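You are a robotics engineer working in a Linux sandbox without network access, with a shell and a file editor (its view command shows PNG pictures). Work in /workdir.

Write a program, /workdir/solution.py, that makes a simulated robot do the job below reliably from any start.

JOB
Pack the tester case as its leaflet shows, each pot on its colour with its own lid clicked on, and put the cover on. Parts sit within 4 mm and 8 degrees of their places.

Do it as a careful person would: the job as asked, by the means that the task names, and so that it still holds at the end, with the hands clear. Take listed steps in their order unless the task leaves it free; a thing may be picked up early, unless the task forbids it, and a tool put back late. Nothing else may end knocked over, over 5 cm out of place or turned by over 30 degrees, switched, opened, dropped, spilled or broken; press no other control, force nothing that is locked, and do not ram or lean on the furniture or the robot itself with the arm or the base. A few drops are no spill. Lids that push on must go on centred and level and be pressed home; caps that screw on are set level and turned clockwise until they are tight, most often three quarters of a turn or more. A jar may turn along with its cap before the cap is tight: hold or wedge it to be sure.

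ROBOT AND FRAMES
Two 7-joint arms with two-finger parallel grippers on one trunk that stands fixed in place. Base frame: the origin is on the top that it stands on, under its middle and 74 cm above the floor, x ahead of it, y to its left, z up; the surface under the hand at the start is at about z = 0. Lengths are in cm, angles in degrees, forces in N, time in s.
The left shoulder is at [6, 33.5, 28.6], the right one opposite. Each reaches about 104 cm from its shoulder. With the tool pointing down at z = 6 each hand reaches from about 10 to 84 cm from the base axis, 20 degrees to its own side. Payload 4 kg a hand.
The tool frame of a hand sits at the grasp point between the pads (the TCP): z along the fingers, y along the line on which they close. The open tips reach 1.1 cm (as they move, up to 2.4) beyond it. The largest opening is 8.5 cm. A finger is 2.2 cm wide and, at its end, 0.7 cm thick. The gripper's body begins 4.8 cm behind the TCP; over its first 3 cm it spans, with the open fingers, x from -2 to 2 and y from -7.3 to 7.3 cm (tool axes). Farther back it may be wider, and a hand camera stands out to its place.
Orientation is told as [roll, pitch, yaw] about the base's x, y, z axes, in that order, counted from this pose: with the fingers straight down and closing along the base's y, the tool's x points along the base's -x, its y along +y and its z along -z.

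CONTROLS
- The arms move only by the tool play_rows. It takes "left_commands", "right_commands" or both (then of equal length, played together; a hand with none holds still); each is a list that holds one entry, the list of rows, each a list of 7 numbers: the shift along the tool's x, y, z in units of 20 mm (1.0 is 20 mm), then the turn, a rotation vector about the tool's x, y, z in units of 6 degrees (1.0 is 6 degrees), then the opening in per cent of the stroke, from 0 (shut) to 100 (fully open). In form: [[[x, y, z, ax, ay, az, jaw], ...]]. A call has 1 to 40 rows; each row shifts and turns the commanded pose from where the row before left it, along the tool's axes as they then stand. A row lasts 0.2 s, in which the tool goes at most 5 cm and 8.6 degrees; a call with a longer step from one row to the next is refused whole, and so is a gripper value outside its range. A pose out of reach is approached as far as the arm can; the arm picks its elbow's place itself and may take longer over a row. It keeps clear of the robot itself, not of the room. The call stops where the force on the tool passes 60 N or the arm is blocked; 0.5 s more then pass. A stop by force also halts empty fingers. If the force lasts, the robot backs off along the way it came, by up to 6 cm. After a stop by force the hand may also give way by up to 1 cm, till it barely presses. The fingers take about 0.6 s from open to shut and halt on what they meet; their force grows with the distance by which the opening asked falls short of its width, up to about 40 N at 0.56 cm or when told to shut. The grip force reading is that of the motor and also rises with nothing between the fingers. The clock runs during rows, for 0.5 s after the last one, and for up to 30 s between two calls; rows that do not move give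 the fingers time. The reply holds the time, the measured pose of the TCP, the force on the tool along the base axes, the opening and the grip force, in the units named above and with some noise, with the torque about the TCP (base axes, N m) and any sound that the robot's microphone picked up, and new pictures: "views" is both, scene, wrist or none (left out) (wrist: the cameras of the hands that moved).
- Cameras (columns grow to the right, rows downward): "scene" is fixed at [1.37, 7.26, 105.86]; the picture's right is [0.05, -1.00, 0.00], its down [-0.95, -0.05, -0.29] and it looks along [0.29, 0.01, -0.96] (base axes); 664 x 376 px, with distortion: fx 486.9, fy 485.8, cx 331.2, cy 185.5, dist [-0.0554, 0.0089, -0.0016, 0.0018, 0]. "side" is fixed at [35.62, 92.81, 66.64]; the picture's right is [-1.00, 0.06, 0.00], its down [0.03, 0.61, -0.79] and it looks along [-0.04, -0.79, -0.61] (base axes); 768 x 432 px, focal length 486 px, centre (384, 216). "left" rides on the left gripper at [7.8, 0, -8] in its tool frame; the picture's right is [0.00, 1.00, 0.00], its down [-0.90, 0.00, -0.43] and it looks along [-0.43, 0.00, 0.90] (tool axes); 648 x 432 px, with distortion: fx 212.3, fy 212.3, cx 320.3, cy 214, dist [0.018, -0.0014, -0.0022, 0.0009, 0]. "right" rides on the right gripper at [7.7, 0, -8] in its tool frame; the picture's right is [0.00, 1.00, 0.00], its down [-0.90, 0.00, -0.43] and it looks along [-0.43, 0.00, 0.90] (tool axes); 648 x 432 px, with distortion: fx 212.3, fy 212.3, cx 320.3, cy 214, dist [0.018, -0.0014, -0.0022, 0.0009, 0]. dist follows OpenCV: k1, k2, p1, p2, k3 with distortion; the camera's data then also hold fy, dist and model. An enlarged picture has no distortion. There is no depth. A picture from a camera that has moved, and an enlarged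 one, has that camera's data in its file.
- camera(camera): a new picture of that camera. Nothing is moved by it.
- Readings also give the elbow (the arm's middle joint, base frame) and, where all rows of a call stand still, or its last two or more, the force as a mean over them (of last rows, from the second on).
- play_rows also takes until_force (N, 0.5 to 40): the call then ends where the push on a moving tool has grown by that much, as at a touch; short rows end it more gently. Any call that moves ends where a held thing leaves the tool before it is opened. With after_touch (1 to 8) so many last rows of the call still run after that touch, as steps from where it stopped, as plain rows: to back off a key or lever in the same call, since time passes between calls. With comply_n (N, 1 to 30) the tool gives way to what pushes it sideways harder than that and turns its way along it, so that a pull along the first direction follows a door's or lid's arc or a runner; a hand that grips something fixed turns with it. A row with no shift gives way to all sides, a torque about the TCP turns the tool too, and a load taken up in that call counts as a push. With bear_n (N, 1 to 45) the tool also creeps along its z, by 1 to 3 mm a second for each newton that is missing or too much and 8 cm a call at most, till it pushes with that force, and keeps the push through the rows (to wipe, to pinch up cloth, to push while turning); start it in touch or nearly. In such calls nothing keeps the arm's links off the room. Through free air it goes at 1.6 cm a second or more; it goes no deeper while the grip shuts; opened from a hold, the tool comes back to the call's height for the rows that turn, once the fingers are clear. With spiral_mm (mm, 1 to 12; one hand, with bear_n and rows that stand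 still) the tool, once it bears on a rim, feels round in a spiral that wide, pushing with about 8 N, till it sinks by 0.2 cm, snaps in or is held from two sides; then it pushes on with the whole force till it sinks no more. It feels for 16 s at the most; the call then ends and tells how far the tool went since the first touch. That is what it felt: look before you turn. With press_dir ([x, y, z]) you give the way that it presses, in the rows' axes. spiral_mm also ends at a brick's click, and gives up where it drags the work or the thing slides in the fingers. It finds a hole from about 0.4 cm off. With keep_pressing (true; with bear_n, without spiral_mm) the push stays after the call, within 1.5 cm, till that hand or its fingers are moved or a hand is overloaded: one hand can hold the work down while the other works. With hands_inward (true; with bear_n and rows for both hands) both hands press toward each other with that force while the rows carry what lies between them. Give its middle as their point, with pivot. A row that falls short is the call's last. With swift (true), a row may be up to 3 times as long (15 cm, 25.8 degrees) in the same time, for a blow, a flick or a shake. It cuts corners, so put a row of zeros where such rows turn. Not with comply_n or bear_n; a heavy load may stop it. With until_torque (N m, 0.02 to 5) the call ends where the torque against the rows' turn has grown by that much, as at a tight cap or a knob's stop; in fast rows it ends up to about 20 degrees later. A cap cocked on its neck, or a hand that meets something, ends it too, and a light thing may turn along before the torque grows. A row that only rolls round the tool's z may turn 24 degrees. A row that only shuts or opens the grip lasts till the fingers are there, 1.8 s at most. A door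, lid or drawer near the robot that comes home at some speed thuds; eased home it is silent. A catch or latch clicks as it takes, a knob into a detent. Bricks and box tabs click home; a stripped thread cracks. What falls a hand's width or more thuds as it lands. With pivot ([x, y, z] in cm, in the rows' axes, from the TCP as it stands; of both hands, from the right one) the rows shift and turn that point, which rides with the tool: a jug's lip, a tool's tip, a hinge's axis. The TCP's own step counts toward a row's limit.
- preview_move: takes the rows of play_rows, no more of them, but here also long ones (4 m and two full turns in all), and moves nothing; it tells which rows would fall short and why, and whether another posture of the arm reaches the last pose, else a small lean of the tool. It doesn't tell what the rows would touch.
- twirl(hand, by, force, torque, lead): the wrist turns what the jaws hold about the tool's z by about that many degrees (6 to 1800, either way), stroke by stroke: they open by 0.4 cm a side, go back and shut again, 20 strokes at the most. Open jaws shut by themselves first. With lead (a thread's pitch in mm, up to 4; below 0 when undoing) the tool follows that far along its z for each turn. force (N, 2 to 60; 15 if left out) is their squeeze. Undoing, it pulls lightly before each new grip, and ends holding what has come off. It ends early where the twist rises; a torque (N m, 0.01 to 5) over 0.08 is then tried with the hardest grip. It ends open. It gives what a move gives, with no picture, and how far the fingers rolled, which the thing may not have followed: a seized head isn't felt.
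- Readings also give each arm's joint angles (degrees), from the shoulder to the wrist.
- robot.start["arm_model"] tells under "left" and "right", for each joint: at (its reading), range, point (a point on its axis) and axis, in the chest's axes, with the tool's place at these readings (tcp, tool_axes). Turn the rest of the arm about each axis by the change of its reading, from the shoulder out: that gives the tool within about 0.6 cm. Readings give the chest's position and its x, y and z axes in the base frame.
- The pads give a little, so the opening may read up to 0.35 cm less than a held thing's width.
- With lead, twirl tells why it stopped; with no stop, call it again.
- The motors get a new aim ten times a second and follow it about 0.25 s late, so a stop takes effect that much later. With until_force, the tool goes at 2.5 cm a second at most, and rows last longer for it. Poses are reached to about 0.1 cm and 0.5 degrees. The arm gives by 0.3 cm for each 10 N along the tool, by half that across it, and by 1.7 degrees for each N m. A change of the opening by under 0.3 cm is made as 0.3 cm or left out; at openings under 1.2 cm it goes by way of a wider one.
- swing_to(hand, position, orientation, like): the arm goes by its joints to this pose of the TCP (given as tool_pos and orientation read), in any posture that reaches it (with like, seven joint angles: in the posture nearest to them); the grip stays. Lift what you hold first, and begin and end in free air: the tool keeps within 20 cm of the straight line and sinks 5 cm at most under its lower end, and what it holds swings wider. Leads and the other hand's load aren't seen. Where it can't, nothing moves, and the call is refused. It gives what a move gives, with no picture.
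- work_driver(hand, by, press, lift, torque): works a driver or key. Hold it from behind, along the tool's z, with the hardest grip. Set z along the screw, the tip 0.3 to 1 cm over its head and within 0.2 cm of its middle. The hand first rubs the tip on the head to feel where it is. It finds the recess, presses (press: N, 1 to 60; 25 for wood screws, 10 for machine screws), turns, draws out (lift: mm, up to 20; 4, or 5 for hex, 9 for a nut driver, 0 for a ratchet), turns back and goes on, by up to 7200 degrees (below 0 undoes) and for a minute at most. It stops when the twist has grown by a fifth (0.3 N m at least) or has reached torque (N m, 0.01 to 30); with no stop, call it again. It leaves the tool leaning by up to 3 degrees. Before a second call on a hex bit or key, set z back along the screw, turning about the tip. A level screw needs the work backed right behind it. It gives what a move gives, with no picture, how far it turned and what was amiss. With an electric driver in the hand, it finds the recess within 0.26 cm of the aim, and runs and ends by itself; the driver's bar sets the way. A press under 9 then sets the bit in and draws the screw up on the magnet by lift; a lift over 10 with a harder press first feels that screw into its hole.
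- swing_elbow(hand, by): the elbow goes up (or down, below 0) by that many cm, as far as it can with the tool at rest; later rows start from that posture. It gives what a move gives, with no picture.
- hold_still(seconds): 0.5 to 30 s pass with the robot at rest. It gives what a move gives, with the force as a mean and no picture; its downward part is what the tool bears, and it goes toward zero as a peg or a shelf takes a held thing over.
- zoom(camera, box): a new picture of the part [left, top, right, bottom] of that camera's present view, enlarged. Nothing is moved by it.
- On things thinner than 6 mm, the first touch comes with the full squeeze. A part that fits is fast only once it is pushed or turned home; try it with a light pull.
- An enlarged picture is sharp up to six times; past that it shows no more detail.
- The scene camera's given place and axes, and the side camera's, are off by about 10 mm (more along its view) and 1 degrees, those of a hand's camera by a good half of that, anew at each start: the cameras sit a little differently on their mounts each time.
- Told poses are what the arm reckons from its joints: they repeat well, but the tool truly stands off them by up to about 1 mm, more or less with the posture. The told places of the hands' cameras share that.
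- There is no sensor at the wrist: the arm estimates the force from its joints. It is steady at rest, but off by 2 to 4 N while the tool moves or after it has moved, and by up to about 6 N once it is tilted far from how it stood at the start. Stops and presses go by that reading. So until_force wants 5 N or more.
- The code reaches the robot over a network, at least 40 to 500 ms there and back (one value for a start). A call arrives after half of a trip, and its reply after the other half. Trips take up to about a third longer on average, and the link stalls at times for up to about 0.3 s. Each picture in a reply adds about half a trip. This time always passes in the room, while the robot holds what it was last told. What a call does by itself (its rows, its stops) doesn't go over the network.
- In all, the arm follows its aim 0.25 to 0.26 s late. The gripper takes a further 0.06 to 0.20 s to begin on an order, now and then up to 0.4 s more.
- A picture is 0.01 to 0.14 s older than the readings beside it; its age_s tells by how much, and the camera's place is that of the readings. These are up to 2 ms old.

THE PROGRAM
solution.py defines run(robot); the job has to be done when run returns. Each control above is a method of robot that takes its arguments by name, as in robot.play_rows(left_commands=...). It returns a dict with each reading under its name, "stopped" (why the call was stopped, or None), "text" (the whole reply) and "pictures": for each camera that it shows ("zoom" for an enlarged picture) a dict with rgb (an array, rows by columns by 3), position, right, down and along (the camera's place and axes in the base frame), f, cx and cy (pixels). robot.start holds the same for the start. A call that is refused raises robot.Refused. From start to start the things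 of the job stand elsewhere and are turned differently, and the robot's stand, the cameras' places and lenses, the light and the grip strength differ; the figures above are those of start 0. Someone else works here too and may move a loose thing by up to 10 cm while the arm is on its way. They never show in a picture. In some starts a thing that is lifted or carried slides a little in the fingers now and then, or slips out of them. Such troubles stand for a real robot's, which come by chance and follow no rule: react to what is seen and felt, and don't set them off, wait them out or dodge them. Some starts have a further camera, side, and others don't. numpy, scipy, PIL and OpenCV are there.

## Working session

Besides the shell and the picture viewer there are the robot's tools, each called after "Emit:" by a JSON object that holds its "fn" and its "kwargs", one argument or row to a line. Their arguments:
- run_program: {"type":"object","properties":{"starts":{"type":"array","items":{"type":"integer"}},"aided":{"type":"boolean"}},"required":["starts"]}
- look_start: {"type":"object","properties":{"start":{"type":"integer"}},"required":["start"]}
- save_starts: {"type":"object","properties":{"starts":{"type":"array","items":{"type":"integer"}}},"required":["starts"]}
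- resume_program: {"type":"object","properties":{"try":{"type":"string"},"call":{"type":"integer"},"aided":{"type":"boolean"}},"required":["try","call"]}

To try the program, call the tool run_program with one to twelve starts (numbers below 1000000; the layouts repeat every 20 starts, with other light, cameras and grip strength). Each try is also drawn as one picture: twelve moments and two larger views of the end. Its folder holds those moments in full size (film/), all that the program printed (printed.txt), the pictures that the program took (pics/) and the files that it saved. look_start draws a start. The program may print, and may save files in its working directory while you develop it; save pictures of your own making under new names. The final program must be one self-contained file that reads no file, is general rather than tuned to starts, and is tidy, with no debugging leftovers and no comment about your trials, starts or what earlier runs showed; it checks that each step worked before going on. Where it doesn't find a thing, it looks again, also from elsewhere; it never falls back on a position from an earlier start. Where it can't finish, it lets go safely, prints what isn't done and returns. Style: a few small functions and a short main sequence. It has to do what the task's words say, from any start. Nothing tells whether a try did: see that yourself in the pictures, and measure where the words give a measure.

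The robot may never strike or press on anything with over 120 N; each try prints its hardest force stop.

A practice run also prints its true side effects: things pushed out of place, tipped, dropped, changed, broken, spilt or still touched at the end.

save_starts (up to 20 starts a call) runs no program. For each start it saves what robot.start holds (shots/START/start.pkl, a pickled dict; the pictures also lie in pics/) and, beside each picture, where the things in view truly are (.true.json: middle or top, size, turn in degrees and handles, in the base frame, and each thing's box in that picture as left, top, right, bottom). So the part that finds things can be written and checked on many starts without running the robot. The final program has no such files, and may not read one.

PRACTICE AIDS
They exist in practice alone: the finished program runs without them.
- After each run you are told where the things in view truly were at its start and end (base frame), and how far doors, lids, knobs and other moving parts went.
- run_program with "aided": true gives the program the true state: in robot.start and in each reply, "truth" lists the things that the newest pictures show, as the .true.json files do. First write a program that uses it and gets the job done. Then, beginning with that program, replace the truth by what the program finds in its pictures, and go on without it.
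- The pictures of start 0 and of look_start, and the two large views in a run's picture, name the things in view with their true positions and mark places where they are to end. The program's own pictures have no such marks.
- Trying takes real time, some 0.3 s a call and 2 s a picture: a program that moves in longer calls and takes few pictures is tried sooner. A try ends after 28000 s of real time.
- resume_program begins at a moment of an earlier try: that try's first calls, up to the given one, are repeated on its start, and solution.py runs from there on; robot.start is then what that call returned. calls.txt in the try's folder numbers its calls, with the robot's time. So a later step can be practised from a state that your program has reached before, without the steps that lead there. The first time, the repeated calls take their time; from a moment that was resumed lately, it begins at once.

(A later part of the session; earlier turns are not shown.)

```bash
cd /workdir && ls && wc -l src/* && cat build.sh ed.py && cat src/a_geometry.py src/b_models.py
```

```text
__pycache__
base.py
build.sh
bundle.py
bundle2.py
col.py
core.py
ed.py
fake.py
fitcase.py
geo.py
kin.py
mont.py
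off.py
pics
prof.py
runs
seg.sh
shots
solution.py
src
start0
t_bias.py
t_cal.py
t_cand.py
t_case.py
t_casefit.py
t_cover.py
t_crop.py
t_drops.py
t_dry.py
t_face.py
t_find.py
t_held.py
t_look.py
t_paint.py
t_plan.py
t_replay.py
t_route.py
t_stuck.py
t_survey.py
t_wb.py
tmp
truth.py
   89 src/a_geometry.py
  252 src/b_models.py
  184 src/c_vision.py
  140 src/d_arm.py
   76 src/dev.py
  211 src/e_bench.py
  219 src/f_finding.py
  325 src/g_handling.py
   46 src/x_collect.py
   34 src/x_drop.py
 1576 total
#!/bin/bash
cd /workdir; cat src/[a-w]_*.py > core.py; cat core.py src/dev.py "$@" > solution.py; python -m py_compile solution.py
def sub(f,a,b):
    s=open(f).read(); assert s.count(a)==1,(f,a,s.count(a)); open(f,'w').write(s.replace(a,b))
def cut(f,a,b,new):
    s=open(f).read(); i=s.index(a); j=s.index(b,i); open(f,'w').write(s[:i]+new+s[j:])
A,M,V,D,E,F,G=['src/%s.py'%n for n in 'a_geometry b_models c_vision d_arm e_bench f_finding g_handling'.split()]
"""Packs the tester case in the order of its leaflet and puts the cover on.

Every thing is a small painted 3-D model that is fitted to the pictures of the hand cameras.
Lengths are in cm and angles in degrees; poses are 4 x 4 matrices, singly or in stacks.
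"""
import contextlib
import copy
import functools
import itertools

import cv2
import numpy as np
from numpy.linalg import inv, norm
from scipy.optimize import least_squares
from scipy.spatial import ConvexHull
from scipy.spatial.transform import Rotation

RANDOM = np.random.default_rng(0)


class Trouble(Exception):
    """A step did not work."""


# ---------------------------------------------------------------- poses

def frame(shift=(0, 0, 0), turn=(0, 0, 0)):
    """The pose with this shift and rotation vector."""
    shift, turn = np.broadcast_arrays(np.asarray(shift, float), np.radians(turn))
    pose = np.zeros(shift.shape[:-1] + (4, 4))
    pose[..., :3, :3] = Rotation.from_rotvec(turn.reshape(-1, 3)).as_matrix().reshape(turn.shape + (3,))
    pose[..., :3, 3], pose[..., 3, 3] = shift, 1
    return pose


def from_axes(axes, position):
    return np.vstack([np.column_stack([*axes, position]), [0, 0, 0, 1]])


def turn_of(pose):
    return np.degrees(Rotation.from_matrix(pose[..., :3, :3]).as_rotvec())


def about(axis, angles):
    return frame(turn=np.multiply.outer(angles, np.eye(3)['xyz'.index(axis)]))


def products(first, second):
    """Every pose of one stack times every pose of another."""
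    return (first.reshape(-1, 1, 4, 4) @ second.reshape(1, -1, 4, 4)).reshape(-1, 4, 4)


def nudge(pose, change):
    """The pose shifted, and turned on the spot, in the axes of the base."""
    moved = frame(turn=change[..., 3:]) @ pose
    moved[..., :3, 3] = pose[..., :3, 3] + change[..., :3]
    return moved


def raised(pose, height):
    return frame([0, 0, height]) @ pose


def carry(pose, points):
    return points @ pose[..., :3, :3].swapaxes(-1, -2) + pose[..., None, :3, 3]


def tilt(pose):
    return np.degrees(np.arccos(np.clip(pose[..., 2, 2], -1, 1)))


def apart(first, second):
    """The distance and the angle between two poses."""
    return norm((first - second)[..., :3, 3], axis=-1), norm(turn_of(inv(first) @ second), axis=-1)


def between(start, end):
    """The change that nudges one pose into another."""
    return np.r_[end[:3, 3] - start[:3, 3], turn_of(end @ inv(start))]


def line(start, end, step=4.8, turn=8.3):
    """Poses after start that lead straight to end."""
    change = between(start, end)
    count = int(max(norm(change[:3]) / step, norm(change[3:]) / turn)) + 1
    return nudge(start, np.outer(np.arange(1, count + 1) / count, change))


DOWN = about('y', 180)


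# ---------------------------------------------------------------- models

COLOURS = ('red', 'orange', 'yellow', 'green', 'blue', 'purple')
PAINTS = {  # ranges of hue, saturation and brightness after white balance
    'red': ((-14, 17), (.3, 2), (.1, 2)), 'orange': ((15, 35), (.57, 2), (.2, 2)),
    'yellow': ((36, 64), (.45, 2), (.2, 2)), 'green': ((62, 145), (.2, 2), (.1, 2)),
    'teal': ((135, 198), (.22, 2), (.1, 2)), 'blue': ((203, 250), (.15, 2), (.1, 2)),
    'purple': ((252, 335), (.15, 2), (.1, 2)), 'wood': ((24, 44), (.34, .66), (.25, 2)),
    'cream': ((33, 66), (.14, .42), (.35, 2)), 'white': ((-200, 200), (-1, .4), (.3, 2)),
    'dark': ((-200, 200), (-1, 2), (-1, .55)), 'pale': ((-200, 200), (-1, .32), (-1, 2)),
    'gold': ((37, 66), (.32, 2), (.2, 2))}
COMMON = {'white': .25, 'pale': .25, 'cream': .5}  # paints that count for less where they are met
WOOD_RGB, HAND_TINT = np.array([.725, .58, .392]), np.array([1.08, 1, .92])
BOARD_TOP, FLOOR, FOAM_TOP = .9, 1.9, 3.3
WELLS = [(x, y) for x in (6.8, 1.4) for y in (8.2, 2.8, -2.6)]
ROLLER_WELLS = [(6.8, -8.3), (1.4, -8.3)]
SLOTS = [(-3.63, 0, 1.6, 6.1, 2.5), (-7.73, 5.5, .88, 4.85, 3), (-7.73, -5.5, .88, 4.85, 3)]


def box(x, y, z):
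    return np.array(list(itertools.product(x, y, z)), float)


def cylinder(radius, z, at=(0, 0)):
    rim = complex(*at) + radius * np.exp(2j * np.pi * np.arange(16) / 16)
    return np.array([(p.real, p.imag, height) for p in rim for height in z])


def planes(corners):
    return np.unique(ConvexHull(corners).equations.round(4), axis=0)


def loft(profile, core=(0, 0), at=(0, 0)):
    """A skin round a core rectangle, from rows of radius, height and the paint that follows."""
    rim = np.exp(2j * np.pi * (np.arange(40) + .5) / 40)
    corner = np.sign(rim.real) * core[0] + 1j * np.sign(rim.imag) * core[1]
    rings = np.array([complex(*at) + radius * rim + corner * (radius > 0) for radius, *_ in profile])
    heights = np.array([[row[1]] * len(rim) for row in profile])
    return np.stack([rings.real, rings.imag, heights], -1), [row[2] for row in profile[:-1]]


def block(half, z, radius, top, side, at=(0, 0)):
    """The skin of a box with rounded edges."""
    bend = [(max(radius * np.sin(a), .001), radius * (1 - np.cos(a))) for a in np.radians([0, 30, 60, 90])]
    profile = [(0, z[0], side)] + [(r, z[0] + dz, side) for r, dz in bend]
    profile += [(r, z[1] - dz, top) for r, dz in bend[::-1]] + [(0, z[1])]
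    return loft(profile, np.subtract(half, radius), at)


def patch(half, z, paint, at=(0, 0)):
    """The skin of a flat painted rectangle."""
    return loft([(.02, z, 'margin'), (.01, z, paint), (0, z)], half, at)


class Shape:
    """Painted faces with sample dots, the edges between the faces, and convex solids."""

    def __init__(self, skins, solids, key=None, clear=False, bores=np.zeros((0, 3)), fine=.12):
        self.key, self.clear, self.bores = key, clear, bores
        self.corners, self.solids = np.vstack(solids), [planes(solid) for solid in solids]
        self.radius = norm(self.corners, axis=1).max()
        self.spacing = .1 + self.radius / 40
        quads, paints, sides = [], [], []
        for rings, band_paints in skins:
            ahead = np.roll(rings, -1, 1)
            number = len(paints) + np.arange(rings[1:, :, 0].size).reshape(len(rings) - 1, -1)
            quads.append(np.stack([rings[:-1], ahead[:-1], ahead[1:], rings[1:]], 2).reshape(-1, 4, 3))
            paints += [face for paint in band_paints for face in np.broadcast_to(paint, rings.shape[1])]
            sides += [(face, other, 1) for face, other in zip(number[1:].flat, number[:-1].flat)]
            sides += [(face, other, 3) for face, other in zip(number.flat, np.roll(number, 1, 1).flat)]
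        quads, paints = np.concatenate(quads), np.array(paints)
        normals = np.cross(quads[:, 2] - quads[:, 0], quads[:, 3] - quads[:, 1]) / 2
        areas = norm(normals, axis=1) + 1e-12
        self.normals, self.middles = normals / areas[:, None], quads.mean(1)
        self.ranges = np.array([PAINTS.get(paint, np.zeros((3, 2))) for paint in paints], float)
        self.sample_edges(quads, paints, np.array(sides), fine)
        self.sample_faces(quads, paints, areas)

    def sample_edges(self, quads, paints, sides, fine):
        starts = quads[sides[:, 0], 0]
        runs = quads[sides[:, 0], sides[:, 2]] - starts
        counts = norm(runs, axis=1) / np.clip(norm(runs, axis=1) / 12, fine, self.spacing)
        marks = np.arange(counts.sum())
        edge = np.searchsorted(counts.cumsum()[:-1], marks, 'right')
        self.tangents = runs[edge] / norm(runs[edge], axis=1)[:, None]
        self.edges = starts[edge] + runs[edge] * (1 - (counts.cumsum()[edge] - marks) / counts[edge])[:, None]
        self.between = sides[edge, :2]
        self.border = np.not_equal(*paints[self.between].T)

    def sample_faces(self, quads, paints, areas, count=160):
        kinds = np.unique(np.char.add(paints, np.where(abs(self.normals[:, 2]) > .9, ' end', '')), return_inverse=True)[1]
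        share = areas / np.bincount(kinds, areas)[kinds] ** .5 * np.isin(paints, list(PAINTS))
        ends = np.cumsum(share + 1e-12)
        face = np.searchsorted(ends, (np.arange(count) + .5) / count * ends[-1])
        u, v = RANDOM.random((2, count, 1))
        a, b, c, d = quads[face].swapaxes(0, 1)
        self.dots = (1 - v) * (a + u * (b - a)) + v * (d + u * (c - d))
        self.dot_normals, self.dot_paints, self.dot_ranges = self.normals[face], paints[face], self.ranges[face]
        self.dot_worths = np.array([COMMON.get(paint, 1) for paint in self.dot_paints])
        self.dot_areas = areas[face] / (share[face] + 1e-12) * ends[-1] / count
        self.mark = self.dots[self.dot_paints == self.key].mean(0) if self.key else None

    def outline(self, eye):
        """Which edge samples show as a contour or a change of paint, and which of their two faces show."""
        facing = (((eye - self.middles) * self.normals).sum(1) > 0)[self.between]
        return (facing.sum(1) == 1) | (facing.all(1) & self.border), facing


def case_shape():
    hull = [loft([(.01, z, 'shell'), (0, z)], half)[0][0] for half, z in
            (((10.15, 11.95), BOARD_TOP), ((10.15, 11.95), FLOOR), ((9.5, 11.3), FOAM_TOP), ((0, 0), FOAM_TOP))]
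    skins = [(np.array(hull), ['shell'] * 3), loft([(.01, FOAM_TOP, 'dark'), (0, FOAM_TOP)], (9.4, 11.2))]
    bores = np.column_stack([WELLS + ROLLER_WELLS, [1.85] * 6 + [1.55] * 2])
    for (*at, radius), paint in zip(bores, COLOURS + ('base',) * 2):
        skins.append(loft([(radius + .1, FOAM_TOP, 'dark'), (radius, FOAM_TOP, 'dark'), (radius, FLOOR)], at=at))
        skins.append(loft([(1.6, FLOOR, 'base'), (1.5, FLOOR, paint), (0, FLOOR)], at=at))
    solids = [box((-10.15, 10.15), (-11.95, 11.95), (BOARD_TOP, FLOOR)), box((-9.5, 9.5), (-11.3, 11.3), (FLOOR, FOAM_TOP))]
    for (x, y, wide, long, gap), side in itertools.product(SLOTS, (1, -1)):
        solids.append(box((x - wide - .3, x + wide + .3), (y + side * gap, y + side * (long + .3)), (FOAM_TOP, 3.8)))
    return Shape(skins, solids, 'blue', bores=bores, fine=.5)


def pot_shape(colour):
    label = [colour] * 27 + ['pale'] * 13
    profile = [(0, -2, 'white'), (1.7, -2, 'white'), (1.8, -1.9, 'white'), (1.8, -1.6, colour), (1.8, -1.24, label),
               (1.8, .57, colour), (1.8, .96, 'white'), (1.8, 1.2, 'white'), (1.6, 1.25, 'white'), (1.47, 2, 'white'), (1.05, 2, colour), (0, 2)]
    return Shape([loft(profile)], [cylinder(1.8, (-2, 1.2)), cylinder(1.55, (1.2, 2))], colour)


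def lid_shape(colour):
    profile = [(1.6, -.6), (1.8, -.6), (1.9, -.5), (1.9, .5), (1.8, .6), (0, .6)]
    hollow = loft([(0, -.6, colour), (1.6, -.6, 'margin'), (1.61, -.6)])
    return Shape([loft([row + (colour,) for row in profile]), hollow], [cylinder(1.9, (-.6, .6))], colour)


def roller_shape():
    profile = [(0, -2.5, 'dark'), (.3, -2.5, 'gold'), (.6, -2.5, 'cream'), (1.32, -2.5, 'cream'), (1.5, -2.3, 'cream'),
               (1.5, 2.3, 'cream'), (1.32, 2.5, 'cream'), (.6, 2.5, 'gold'), (.3, 2.5, 'dark'), (0, 2.5)]
    return Shape([loft(profile)], [cylinder(1.5, (-2.5, 2.5))], 'cream')


def swatch_shape():
    skins = [block((6, 1.5), (-.7, .7), .14, 'card', 'card'), loft([(.01, .7, 'white'), (0, .7)], (1, 1.3), (4.8, 0))]
    skins += [patch((.65, 1.13), .71, colour, (2.94 - 1.5 * k, 0)) for k, colour in enumerate(COLOURS)]
    return Shape(skins, [box(np.linspace(-6, 6, 7), (-1.5, 1.5), (-.7, .7))], 'green')


def brush_shape():
    pieces = [(-1.91, 2.87, .61, .61, .45, 'teal'), (1.77, .81, .81, .61, .15, 'pale'), (3.68, 1.1, .76, .5, .25, 'wood')]
    return Shape([block((long, wide), (-tall, tall), radius, paint, paint, (x, 0)) for x, long, wide, tall, radius, paint in pieces],
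                 [box((x - long, x, x + long), (-wide, wide), (-tall, tall)) for x, long, wide, tall, *_ in pieces], 'teal')


def cover_shape():
    skins = [block((11.75, 9.95), (-4.1, 1.8), .01, 'glass', 'glass'), block((4, .79), (1.8, 4.15), .28, 'wood', 'wood'),
             loft([(5, 1.8, 'pale'), (2, 1.8)], (4, .8))]
    solids = [box(np.linspace(-11.75, 11.75, 9), np.linspace(-9.95, 9.95, 7), (-4.1, 1.8)), box((-4, 4), (-.8, .8), (1.8, 4.15))]
    return Shape(skins, solids, 'wood', clear=True)


def board_shape():
    skins = [block((16.5, 42.5), (0, BOARD_TOP), .01, 'top', 'shade'), loft([(4, 0, 'pale'), (.5, 0)], (16.5, 42.5)),
             loft([(3, BOARD_TOP, 'wood'), (.01, BOARD_TOP)], (13, 39))]
    return Shape(skins, [box((-16.5, 16.5), (-42.5, 42.5), (-1, BOARD_TOP))])


class Thing:
    """A shape and where it is believed to be."""

    def __init__(self, name, shape, pose=None):
        self.name, self.shape, self.pose = name, shape, pose

    def corners(self):
        return carry(self.pose, self.shape.corners)

    def distance(self, points):
        """How far the points are from the thing; below 0 inside it."""
        local = carry(inv(self.pose), points)
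        return np.min([(local @ solid[:, :3].T + solid[:, 3]).max(-1) for solid in self.shape.solids], 0)

    def hides(self, eye, points, margin):
        """Which points the thing, grown by a margin, hides from the eye."""
        local, hidden = carry(inv(self.pose), np.vstack([eye, points])), np.zeros(len(points), bool)
        if all(norm(np.cross(local[0], local[1:]), axis=1) > (self.shape.radius + 1) * norm(local[1:] - local[0], axis=1)):
            return hidden
        for solid in self.shape.solids:
            heights = local @ solid[:, :3].T + solid[:, 3] - margin
            fall = heights[0] - heights[1:] + 1e-9
            crossing = heights[0] / fall
            hidden |= np.where(fall > 0, crossing, 0).max(1) < np.where(fall < 0, crossing, 1).min(1).clip(max=1)
        eye, ends, bores = local[0], local[1:], self.shape.bores
        mouths = ends + (eye - ends) * ((FOAM_TOP - ends[:, 2:]) / (eye[2] - ends[:, 2:])).clip(min=0)
        return hidden & (norm(mouths[:, None, :2] - bores[:, :2], axis=-1) > bores[:, 2] - .05).all(1)


class Part(Thing):
    """A thing to be packed. While a hand or the case holds it, its pose follows that holder."""

    def __init__(self, name, shape, seat, depth, rests, symmetries, width, grips):
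        self.seat, self.depth, self.rests, self.symmetries = seat, depth, rests, symmetries
        self.width, self.grips, self.holder, self.last = width, grips, None, None
        self.clicks, self.sure, self.doubt, self.tries = name.endswith('lid'), 0, .85, 0
        super().__init__(name, shape)

    @property
    def pose(self):
        return self.offset if self.holder is None else self.holder.pose @ self.offset

    @pose.setter
    def pose(self, pose):
        self.offset = pose if self.holder is None else inv(self.holder.pose) @ pose

    def pass_to(self, holder):
        pose, self.holder = self.pose, holder
        self.pose = pose

    def forget(self):
        self.last, self.holder, self.offset = self.pose, None, None


def grips(width, depths, leans, along=(0,), turns=(0,)):
    """Tool poses that close along a part's y, lean about it, and reach down to these heights of the part."""
    poses = []
    for lowest, lean, x, turn in itertools.product(depths, leans, along, turns):
        sine = np.sin(np.radians(lean))
        corner = np.clip(1.2 * sine, -.7, .7)
        on_pad = frame([corner, 0, -tip_reach(width)])
        poses.append(frame([x, 0, lowest + 1.1 * abs(sine) - corner * sine]) @ about('z', turn) @ about('y', lean) @ DOWN @ on_pad)
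    return np.array(poses)


def leaflet():
    """The parts in the order of the leaflet."""
    spin, flat, flip = about('z', np.arange(0, 360, 15)), about('y', [0]), about('x', [0, 180])
    steep, slight = (0, -15, 15, -30, 30, -45, 45, -60, 60), (0, -12, 12, -25, 25)
    across = about('y', [-90, 90, -125, 125]) @ DOWN @ frame([0, 0, .8 - tip_reach(3.3)])
    parts = [Part(f'{colour} pot', pot_shape(colour), frame([*well, 3.9]), 1.4, about('y', [0, 90, 180]), spin, 3.6,
                  np.vstack([grips(3.6, (-.2,), steep), across])) for colour, well in zip(COLOURS, WELLS)]
    on_lid = products(flip, np.vstack([grips(3.8, (-.35, -.1), slight + (-45, 45)), grips(3.8, (-.35,), (0,), (-.6, .6))]))
    parts += [Part(f'{colour} lid', lid_shape(colour), frame([*well, 5.7]), .8, about('y', [0, 90]), spin, 3.8, on_lid)
              for colour, well in zip(COLOURS, WELLS)]
    roller, brush = roller_shape(), brush_shape()
    parts += [Part('roller', roller, frame([*well, 4.4]), 1.4, about('y', [0, 90]), products(spin, flip), 3,
                   np.vstack([grips(3, (-.1,), steep), across[:2]])) for well in ROLLER_WELLS]
    parts += [Part('swatch book', swatch_shape(), frame([*SLOTS[0][:2], 4], [0, 0, 90]), .5, flat, flat, 3,
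                   grips(3, (-.35, 0), slight, (0, -1, 1), (0, 180)))]
    parts += [Part('brush', brush, frame([*slot[:2], 3.9], [0, 0, -90]), .5, flat, flip, 1.2,
                   grips(1.2, (-.35, -.2), slight, (-.5, -1.5), (0, 180))) for slot in SLOTS[1:]]
    return parts + [Part('cover', cover_shape(), frame([0, 0, 6], [0, 0, 90]), 1.4, flat, about('z', [0, 180]), 1.6,
                         grips(1.6, (2.3,), steep[:7]))]
```

```bash
cd /workdir && cat src/c_vision.py src/d_arm.py
```

```text
# ---------------------------------------------------------------- vision

GOOD_FIT = .8
CROWD = 2.5
AREA = .5


def evidence(hsv, ranges):
    """From -1 to 1: how well these colours lie within the ranges of a paint."""
    away = abs(hsv - np.mean(ranges, -1))
    away[..., 0] = 180 - abs(180 - away[..., 0])
    return np.clip(((np.ptp(ranges, axis=-1) / 2 - away) / (3, .05, .05)).min(-1), -1, 1)


def camera_pose(picture):
    return from_axes([picture[axis] for axis in ('right', 'down', 'along')], picture['position'])


class View:
    """A picture of a hand camera, without distortion and with the hand's own parts masked."""

    def __init__(self, picture, arm):
        self.f, self.centre, rgb = picture['f'], np.array([picture['cx'], picture['cy']]), picture['rgb']
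        if 'dist' in picture:
            lens = np.array([[self.f, 0, picture['cx']], [0, self.f, picture['cy']], [0, 0, 1]])
            rgb = cv2.undistort(rgb, lens, np.array(picture['dist'], float))
        self.rgb = cv2.GaussianBlur(np.float32(rgb * arm.gains / 255), (0, 0), .8)
        self.hsv, self.glare = cv2.cvtColor(self.rgb, cv2.COLOR_RGB2HSV), rgb.min(-1) > 235
        self.arm, self.told = arm, camera_pose(picture)
        self.mask = np.pad(np.ones(np.subtract(rgb.shape[:2], 10), np.uint8), 5)
        for solid in finger_solids(arm.gap, .12) + PALM[:1]:
            outline = np.int32(self.project(carry(arm.pose, solid)))
            cv2.fillConvexPoly(self.mask, cv2.convexHull(outline), 0)

    @property
    def camera(self):
        return self.told @ self.arm.mount

    @property
    def eye(self):
        return self.camera[:3, 3]

    def dehazed(self, thing):
        """This view without the milky veil that lies over the dark faces of the thing."""
        at, view = self.pixels(carry(thing.pose, thing.shape.dots[thing.shape.dot_paints == 'dark'])), copy.copy(self)
        if self.mask[at].any():
            veil = np.median(self.rgb[at][self.mask[at] > 0], 0)
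            view.rgb = np.sqrt(np.clip(3 * (self.rgb ** 2 - veil ** 2) + .05, 0, 1))
            view.hsv = cv2.cvtColor(view.rgb, cv2.COLOR_RGB2HSV)
        return view

    def project(self, points):
        local = carry(inv(self.camera), points)
        return self.centre + self.f * local[..., :2] / local[..., 2:].clip(min=.5)

    def cast(self, pixels, height):
        """The points at this height that these pixels show."""
        rays = np.column_stack([(pixels - self.centre) / self.f, np.ones(len(pixels))]) @ self.camera[:3, :3].T
        return self.eye + rays * (height - self.eye[2]) / rays[:, 2:].clip(max=-.01)

    def pixels(self, points):
        column, row = np.moveaxis(self.project(points).round().astype(int), -1, 0)
        return row.clip(0, self.mask.shape[0] - 1), column.clip(0, self.mask.shape[1] - 1)

    def blobs(self, paint):
        """The middle pixels of the patches of a paint that stand out from what is round them."""
        backdrop = cv2.resize(cv2.medianBlur(np.uint8(self.rgb[4::8, 4::8].clip(0, 1) * 255), 25), self.mask.shape[::-1]) / 255
        contrast = norm(np.subtract(*[rgb / (rgb.max(-1, keepdims=True) + .05) for rgb in (self.rgb, backdrop)]), axis=-1)
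        found = np.uint8((evidence(self.hsv, PAINTS[paint]) > .3) & (contrast > .09)) & self.mask
        _, _, sizes, middles = cv2.connectedComponentsWithStats(cv2.morphologyEx(found, cv2.MORPH_OPEN, np.ones((3, 3))))
        return middles[1:][sizes[1:, -1] * (norm(self.cast(middles[1:], 2) - self.eye, axis=1) / self.f) ** 2 > 1]

    def votes(self, shape, poses):
        """For each pose and sample dot: how much it shows, and how well its paint agrees."""
        dots = carry(poses, shape.dots)
        sight = self.eye - dots
        facing = (sight * (shape.dot_normals @ poses[..., :3, :3].swapaxes(-1, -2))).sum(-1) / norm(sight, axis=-1)
        at = self.pixels(dots)
        return facing.clip(min=0) * self.mask[at] * ~self.glare[at], evidence(self.hsv[at], shape.dot_ranges).clip(max=shape.dot_worths)

    def shows(self, points, thing, others):
        shown = self.mask[self.pixels(points)] > 0
        for other in others:
            if not other.shape.clear:
                shown &= ~other.hides(self.eye, points, -.1 if other is thing else .15)
        return shown

    def match(self, thing, others, reach):
        """Points on the thing's visible edges, their normals in the picture, the edges found there and their strength."""
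        shape = thing.shape
        used, facing = shape.outline(carry(inv(thing.pose), self.eye[None]))
        used[used] = self.shows(carry(thing.pose, shape.edges[used]), thing, others)
        local, faces = shape.edges[used], shape.between[used]
        if not used.any():
            return local, local[:, :2], local[:, :2], local[:, 0]
        points = carry(thing.pose, local)
        pixels = self.project(points)
        along = self.project(carry(thing.pose, local + .01 * shape.tangents[used])) - pixels
        normals = along[:, ::-1] * (1, -1) / (norm(along, axis=1, keepdims=True) + 1e-9)
        scale = self.f / norm(points - self.eye, axis=1, keepdims=True)
        span, steps = np.maximum(reach * scale, 2) * normals, np.linspace(-1, 1, 33)
        trail = pixels[:, None] + steps[:, None] * span[:, None]
        slope = norm(np.subtract(*self.beside(trail, normals * .7)), axis=-1)
        ahead, behind = self.beside(trail, normals * np.maximum(1.5, scale / 16), cv2.COLOR_RGB2HSV)
        sides = np.sign(((self.project(carry(thing.pose, shape.middles[faces])) - pixels[:, None]) * normals[:, None]).sum(-1))
        change = [evidence(ahead, ranges) - evidence(behind, ranges) for ranges in shape.ranges[faces.T][:, :, None]]
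        painted = ((sides * facing[used]).T[..., None] * change).sum(0).clip(-1, 2)
        peak = (slope[:, 1:-1] >= slope[:, :-2]) & (slope[:, 1:-1] >= slope[:, 2:]) & (slope[:, 1:-1] > .012)
        best = (peak * (slope ** .5 * np.exp(painted / 2 - steps ** 2))[:, 1:-1]).argmax(1)
        before, top, after = np.take_along_axis(slope, best[:, None] + np.arange(3), 1).T
        shift = steps[best + 1] + ((after - before) / (2 * top - before - after + 1e-9)).clip(-1, 1) / 32
        shift[~peak.any(1)] = 50
        across, beside = abs((pixels[:, None] - pixels) @ np.stack([normals, normals[:, ::-1] * (1, -1)], -1)).transpose(2, 0, 1)
        crowded = (across > .5) & (across < CROWD) & (beside < .6 * shape.spacing * scale)
        found = points, normals / np.maximum(reach / 4 * scale, .4), pixels + shift[:, None] * span, (top / .08).clip(max=1)
        return [item[~crowded.any(1)] for item in found]

    def beside(self, trail, offset, code=None):
        sides = [cv2.remap(self.rgb, np.float32(trail + sign * offset[:, None]), None, cv2.INTER_CUBIC) for sign in (1, -1)]
        return [cv2.cvtColor(side, code) for side in sides] if code else sides


def score(shape, poses, views):
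    """How well the paints agree with the views in each pose, and how much of the pictures that explains."""
    weights, votes = np.stack([view.votes(shape, poses) for view in views], 1)
    eyes = np.array([view.eye for view in views])[:, None]
    sizes = (eyes[..., 2] / norm(eyes - poses[:, :3, 3], axis=-1) / shape.radius) ** 2
    return (weights * votes).sum((0, 2)) / (weights.sum((0, 2)) + 15) + AREA * (weights * votes @ shape.dot_areas * sizes).mean(0)


def search(shape, poses, views, freedom, settle=lambda poses: poses, weight=0):
    """The pose near one of these whose paints agree best with the views; with a weight, low poses are the likelier."""
    for spread in (1, .7, .45, .3, .2, .1):
        seeds = poses[np.arange(max(120, 12 * len(poses))) % len(poses)]
        changes = RANDOM.normal(0, spread, (len(seeds), len(freedom))) @ freedom
        poses = settle(np.concatenate([poses, nudge(seeds, changes)]))
        poses = poses[np.argsort(poses[:, 2, 3] * weight - score(shape, poses, views))[:int(3 + 12 * spread)]]
    return poses[0]


def agreement(thing, views, others):
    """How much of the thing the views show, and how well that agrees with its paints (-1 to 1)."""
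    shown = agreed = 0
    for view in views:
        weights, votes = view.votes(thing.shape, thing.pose)
        weights *= view.shows(carry(thing.pose, thing.shape.dots), thing, others)
        shown, agreed = shown + weights.sum(), agreed + weights @ votes
    return shown, agreed / (shown + 1e-9)


def fit(thing, views, others, freedom, reach=.3, riders=()):
    """Moves the thing, with its riders, onto the edges in the views. Returns the share of its edges that are met."""
    start, amounts = thing.pose, np.zeros(len(freedom))
    probes, pairs = np.vstack([amounts, .01 * np.eye(len(freedom))]), list(itertools.product(views, [thing, *riders]))
    for span in (reach, reach * .6, max(reach * .3, .1), .1):
        matches = [view.match(member, others, span) for view, member in pairs]
        for _ in range(4):
            shifts = nudge(start, (amounts + probes) @ freedom) @ inv(thing.pose)
            misses = np.hstack([((view.project(carry(shifts, points)) - found) * normals).sum(-1)
                                for (view, _), (points, normals, found, _) in zip(pairs, matches)])
            slopes, weights = (misses[1:] - misses[0]) / .01, .2 / (1 + misses[0] ** 2 / 4) ** 2
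            amounts -= np.linalg.solve(slopes * weights @ slopes.T + np.eye(len(freedom)),
                                       slopes * weights @ misses[0] + amounts)
        thing.pose = nudge(start, amounts @ freedom)
    return np.hstack([match[3] for match in matches]) @ (abs(misses[0]) < 2) / (misses.shape[1] + 5)


def best_fit(thing, views, others, freedom, reach, riders=(), tries=5, hint=None, enough=GOOD_FIT):
    """Fits the thing from its pose, from a hint and from poses round them, till it fits well. Returns that share."""
    start, results = thing.pose, []
    for k in range(1, tries + 1):
        support = fit(thing, views, others, freedom, reach, riders)
        distance, angle = apart(start, thing.pose)
        oddness = (distance + np.radians(angle) * thing.shape.radius) / 15
        results.append((support + agreement(thing, views, others)[1] / 2 - oddness, support, thing.pose))
        _, support, best = max(results, key=lambda result: result[0])
        if support > enough:
            break
        scatter = RANDOM.normal(0, (k - 1) % 3, len(freedom)) @ freedom
        thing.pose = hint if k == 2 and hint is not None else nudge(best if k % 2 else start, scatter)
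    thing.pose = best
    return support


# ---------------------------------------------------------------- arms

FULL_GAP = 8.5
PALM = [cylinder(3.8, (-6.5, -13)), box((-5.8, 0), (-1.8, 1.8), (-7.2, -11.3)),
        box((6.4, 10.8), (-2.2, 2.2), (-7.5, -12)), box((0, 7.5), (-4.7, 4.7), (-13.5, -17))]
LINK_RADII = np.array([8.5, 6, 5.5, 6.5, 8.5, 6, 5, 5.5, 6.5, 5.5, 5.5, 8, 8])


def tip_reach(gap):
    """How far the finger tips stand beyond the TCP."""
    return np.sqrt(5.67 ** 2 - (gap / 2 - .54) ** 2) - 3.18


def finger_solids(gap, grown=0.):
    half, tip, knuckle = gap / 2 - grown, tip_reach(gap) + grown, min(6.4 + gap / 7, 7.3)
    pad = [(half, tip), (half + .75 + 2 * grown, tip), (half + 1.4, tip - 1.3), (half + 1.4, tip - 3.8), (half, tip - 3.8)]
    links = [(half + .2, tip - 3.8), (half + 1.4, tip - 3), (half + 3.1, tip - 4.8), (knuckle, -6.5), (knuckle, -9), (.7, -8)]
    return [np.array([(x, side * y, z) for y, z in section for x in (-wide - grown, wide + grown)])
            for side in (1, -1) for section, wide in ((pad, 1.1), (links, 1.8))]


def spread_points(solids):
    """Points at the corners of the solids and between them."""
    points = [a + share * (b - a) for solid in solids for a, b in itertools.combinations(solid, 2)
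              for share in (0, .25, .5, .75, 1)]
    grid = np.array([point / (.35 if point[2] > -1.5 else .8 if point[2] > -5 else 1.5) for point in points]).round()
    return np.array(points)[np.unique(grid, axis=0, return_index=True)[1]]


class Arm:
    """One arm: its readings, its kinematics and its moves."""

    def __init__(self, robot, side):
        model, chest = robot.start['arm_model'][side], from_axes(robot.start['chest axes'], robot.start['chest position'])
        self.robot, self.side, self.mount, self.gains = robot, side, np.eye(4), np.ones(3)
        self.rest, self.limits = np.array(model['at']), np.array(model['range'])
        self.tool = chest @ from_axes(model['tool_axes'], model['tcp'])
        self.places, self.axes = carry(chest, np.array(model['point'])), model['axis'] @ chest[:3, :3].T
        self.twists = [np.vstack([np.column_stack([np.cross(np.eye(3), axis), np.cross(place, axis)]), np.zeros(4)])
                       for place, axis in zip(self.places, self.axes)]
        self.snaps = 0
        self.read(robot.start)
        self.opening, picture = FULL_GAP, robot.start['pictures'][side]
        self.camera_in_hand, self.parked = inv(self.pose) @ camera_pose(picture), self.angles
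        self.balance(picture)

    def balance(self, picture):
        """Sets the camera's gains: roughly by the hand's own grey parts, then by the wood of the board."""
        view = View(picture, self)
        grey = view.rgb[(view.mask == 0) & (view.hsv[..., 2] < .3)].mean(0)
        self.gains = HAND_TINT * grey[1] / grey
        for _ in range(2):
            view = View(picture, self)
            self.gains *= WOOD_RGB / np.median(view.rgb[evidence(view.hsv, PAINTS['wood']) * view.mask > 0], 0)

    def read(self, reply):
        self.reply, self.gap = reply, reply[self.side + '_finger_gap']
        self.snaps += 'snap' in str(reply.get('heard'))
        self.angles = np.array(reply[self.side + '_joint angles'])
        turn = Rotation.from_euler('xyz', reply[self.side + '_orientation'], degrees=True).as_rotvec(degrees=True)
        self.pose = self.aim = frame(reply[self.side + '_tool_pos'], turn) @ DOWN

    def holds(self, part):
        return self.gap > part.width - .65

    def chain(self, angles):
        """Tool poses, joint places and joint axes for rows of joint angles."""
        link, places, axes = np.tile(np.eye(4), (len(angles), 1, 1)), [], []
        for place, axis, twist, angle in zip(self.places, self.axes, self.twists, np.radians(angles - self.rest).T):
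            places.append(link[:, :3, :3] @ place + link[:, :3, 3])
            axes.append(link[:, :3, :3] @ axis)
            link = link @ (np.eye(4) + np.sin(angle)[:, None, None] * twist + (1 - np.cos(angle))[:, None, None] * twist @ twist)
        return link @ self.tool, np.stack(places, 1), np.stack(axes, 1)

    def solve(self, poses, angles, steps, free=np.ones(7)):
        """Joint angles for the poses by least-norm steps, and whether they get there."""
        for _ in range(steps):
            tools, places, axes = self.chain(angles)
            error = np.hstack([(poses - tools)[:, :3, 3] / 100, np.radians(turn_of(poses @ inv(tools)))])
            slopes = np.dstack([np.cross(axes, tools[:, None, :3, 3] - places) / 100, axes]) * free[:, None]
            step = np.degrees(slopes @ np.linalg.solve(slopes.swapaxes(1, 2) @ slopes + 1e-5 * np.eye(6), error[..., None]))[..., 0]
            angles = angles + step / np.maximum(1, abs(step).max(1, keepdims=True) / 35)
        return angles, norm(error, axis=1) < .005

    def upright(self, poses, swivel=0):
        """Joint angles for the poses with the elbow on top, and whether they get there."""
        x, y, _ = (carry(poses, np.array([[0, 0, -31.]]))[:, 0] - self.places[1]).T
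        angles = np.tile([0, 20., swivel, 100, 0, 60, 0], (len(poses), 1))
        angles[:, 0] = np.degrees(np.arctan2(y, x)) * self.axes[0, 2] + swivel
        angles, reached = self.solve(poses, angles, 12, np.arange(7) != 2)
        return (angles + 180) % 360 - 180, reached

    def spheres(self, angles):
        """The middles of a row of spheres that enclose the arm."""
        tools, places, _ = self.chain(angles)
        ends = [places[:, 1], places[:, 3], places[:, 5], tools[:, :3, 3]]
        shares = [(k, share) for k in range(2) for share in (0, .25, .5, .75)] + [(2, s) for s in (0, .2, .4, .6, .8)]
        return np.stack([ends[k] + share * (ends[k + 1] - ends[k]) for k, share in shares], 1)

    def play(self, poses, opening=None, rest=0, **options):
        """Takes the TCP through these poses, with the jaws at this opening. Rows count from the commanded pose, aim."""
        self.opening = self.opening if opening is None else min(opening, FULL_GAP)
        corners = [self.aim, *poses, *[poses[-1]] * rest]
        path = np.concatenate([[self.aim], *map(line, corners, corners[1:])])
        steps = inv(path[:-1]) @ path[1:]
        rows = np.column_stack([steps[:, :3, 3] / 2, turn_of(steps) / 6, np.full(len(steps), 100 * self.opening / FULL_GAP)])
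        for first in range(0, len(rows), 40):
            self.read(self.robot.play_rows(**{self.side + '_commands': [rows[first:first + 40].tolist()]}, **options))
            if self.reply['stopped']:
                return
        if np.less(apart(path[-1], self.pose), (.25, 1.2)).all() and 'bear_n' not in options:
            self.aim = nudge(path[-1], between(path[-1], self.pose) / 3)

    def swing(self, angles, splits=2):
        """Goes by the joints to this posture, in stages if the robot refuses the whole way. Tells whether it got there."""
        pose = self.chain(angles[None])[0][0]
        orientation = Rotation.from_matrix((pose @ DOWN)[:3, :3]).as_euler('xyz', degrees=True)
        try:
            self.read(self.robot.swing_to(hand=self.side, position=pose[:3, 3].tolist(),
                                          orientation=orientation.tolist(), like=angles.tolist()))
        except self.robot.Refused:
            return splits > 0 and all(self.swing(stop, splits - 1) for stop in ((self.angles + angles) / 2, angles))
        if self.reply['stopped']:
            raise Trouble(self.reply['stopped'])
        return True

    def view(self, points=None):
        """A new picture: the whole of it, or enlarged to show these points."""
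        if points is None:
            return View(self.robot.camera(camera=self.side)['pictures'][self.side], self)
        whole = self.robot.start['pictures'][self.side]
        local = carry(inv(self.pose @ self.camera_in_hand @ self.mount), points)
        pixels = (whole['cx'], whole['cy']) + whole['f'] * local[:, :2] / local[:, 2:].clip(min=.5)
        size = np.array(whole['rgb'].shape[1::-1])
        half = size / 2 * np.clip((np.ptp(pixels, axis=0) / size).max(), 1 / 5, 1)
        middle = np.clip((pixels.min(0) + pixels.max(0)) / 2, half, size - half)
        edges = np.r_[middle - half, middle + half].astype(int).tolist()
        return View(self.robot.zoom(camera=self.side, box=edges)['pictures']['zoom'], self)
```

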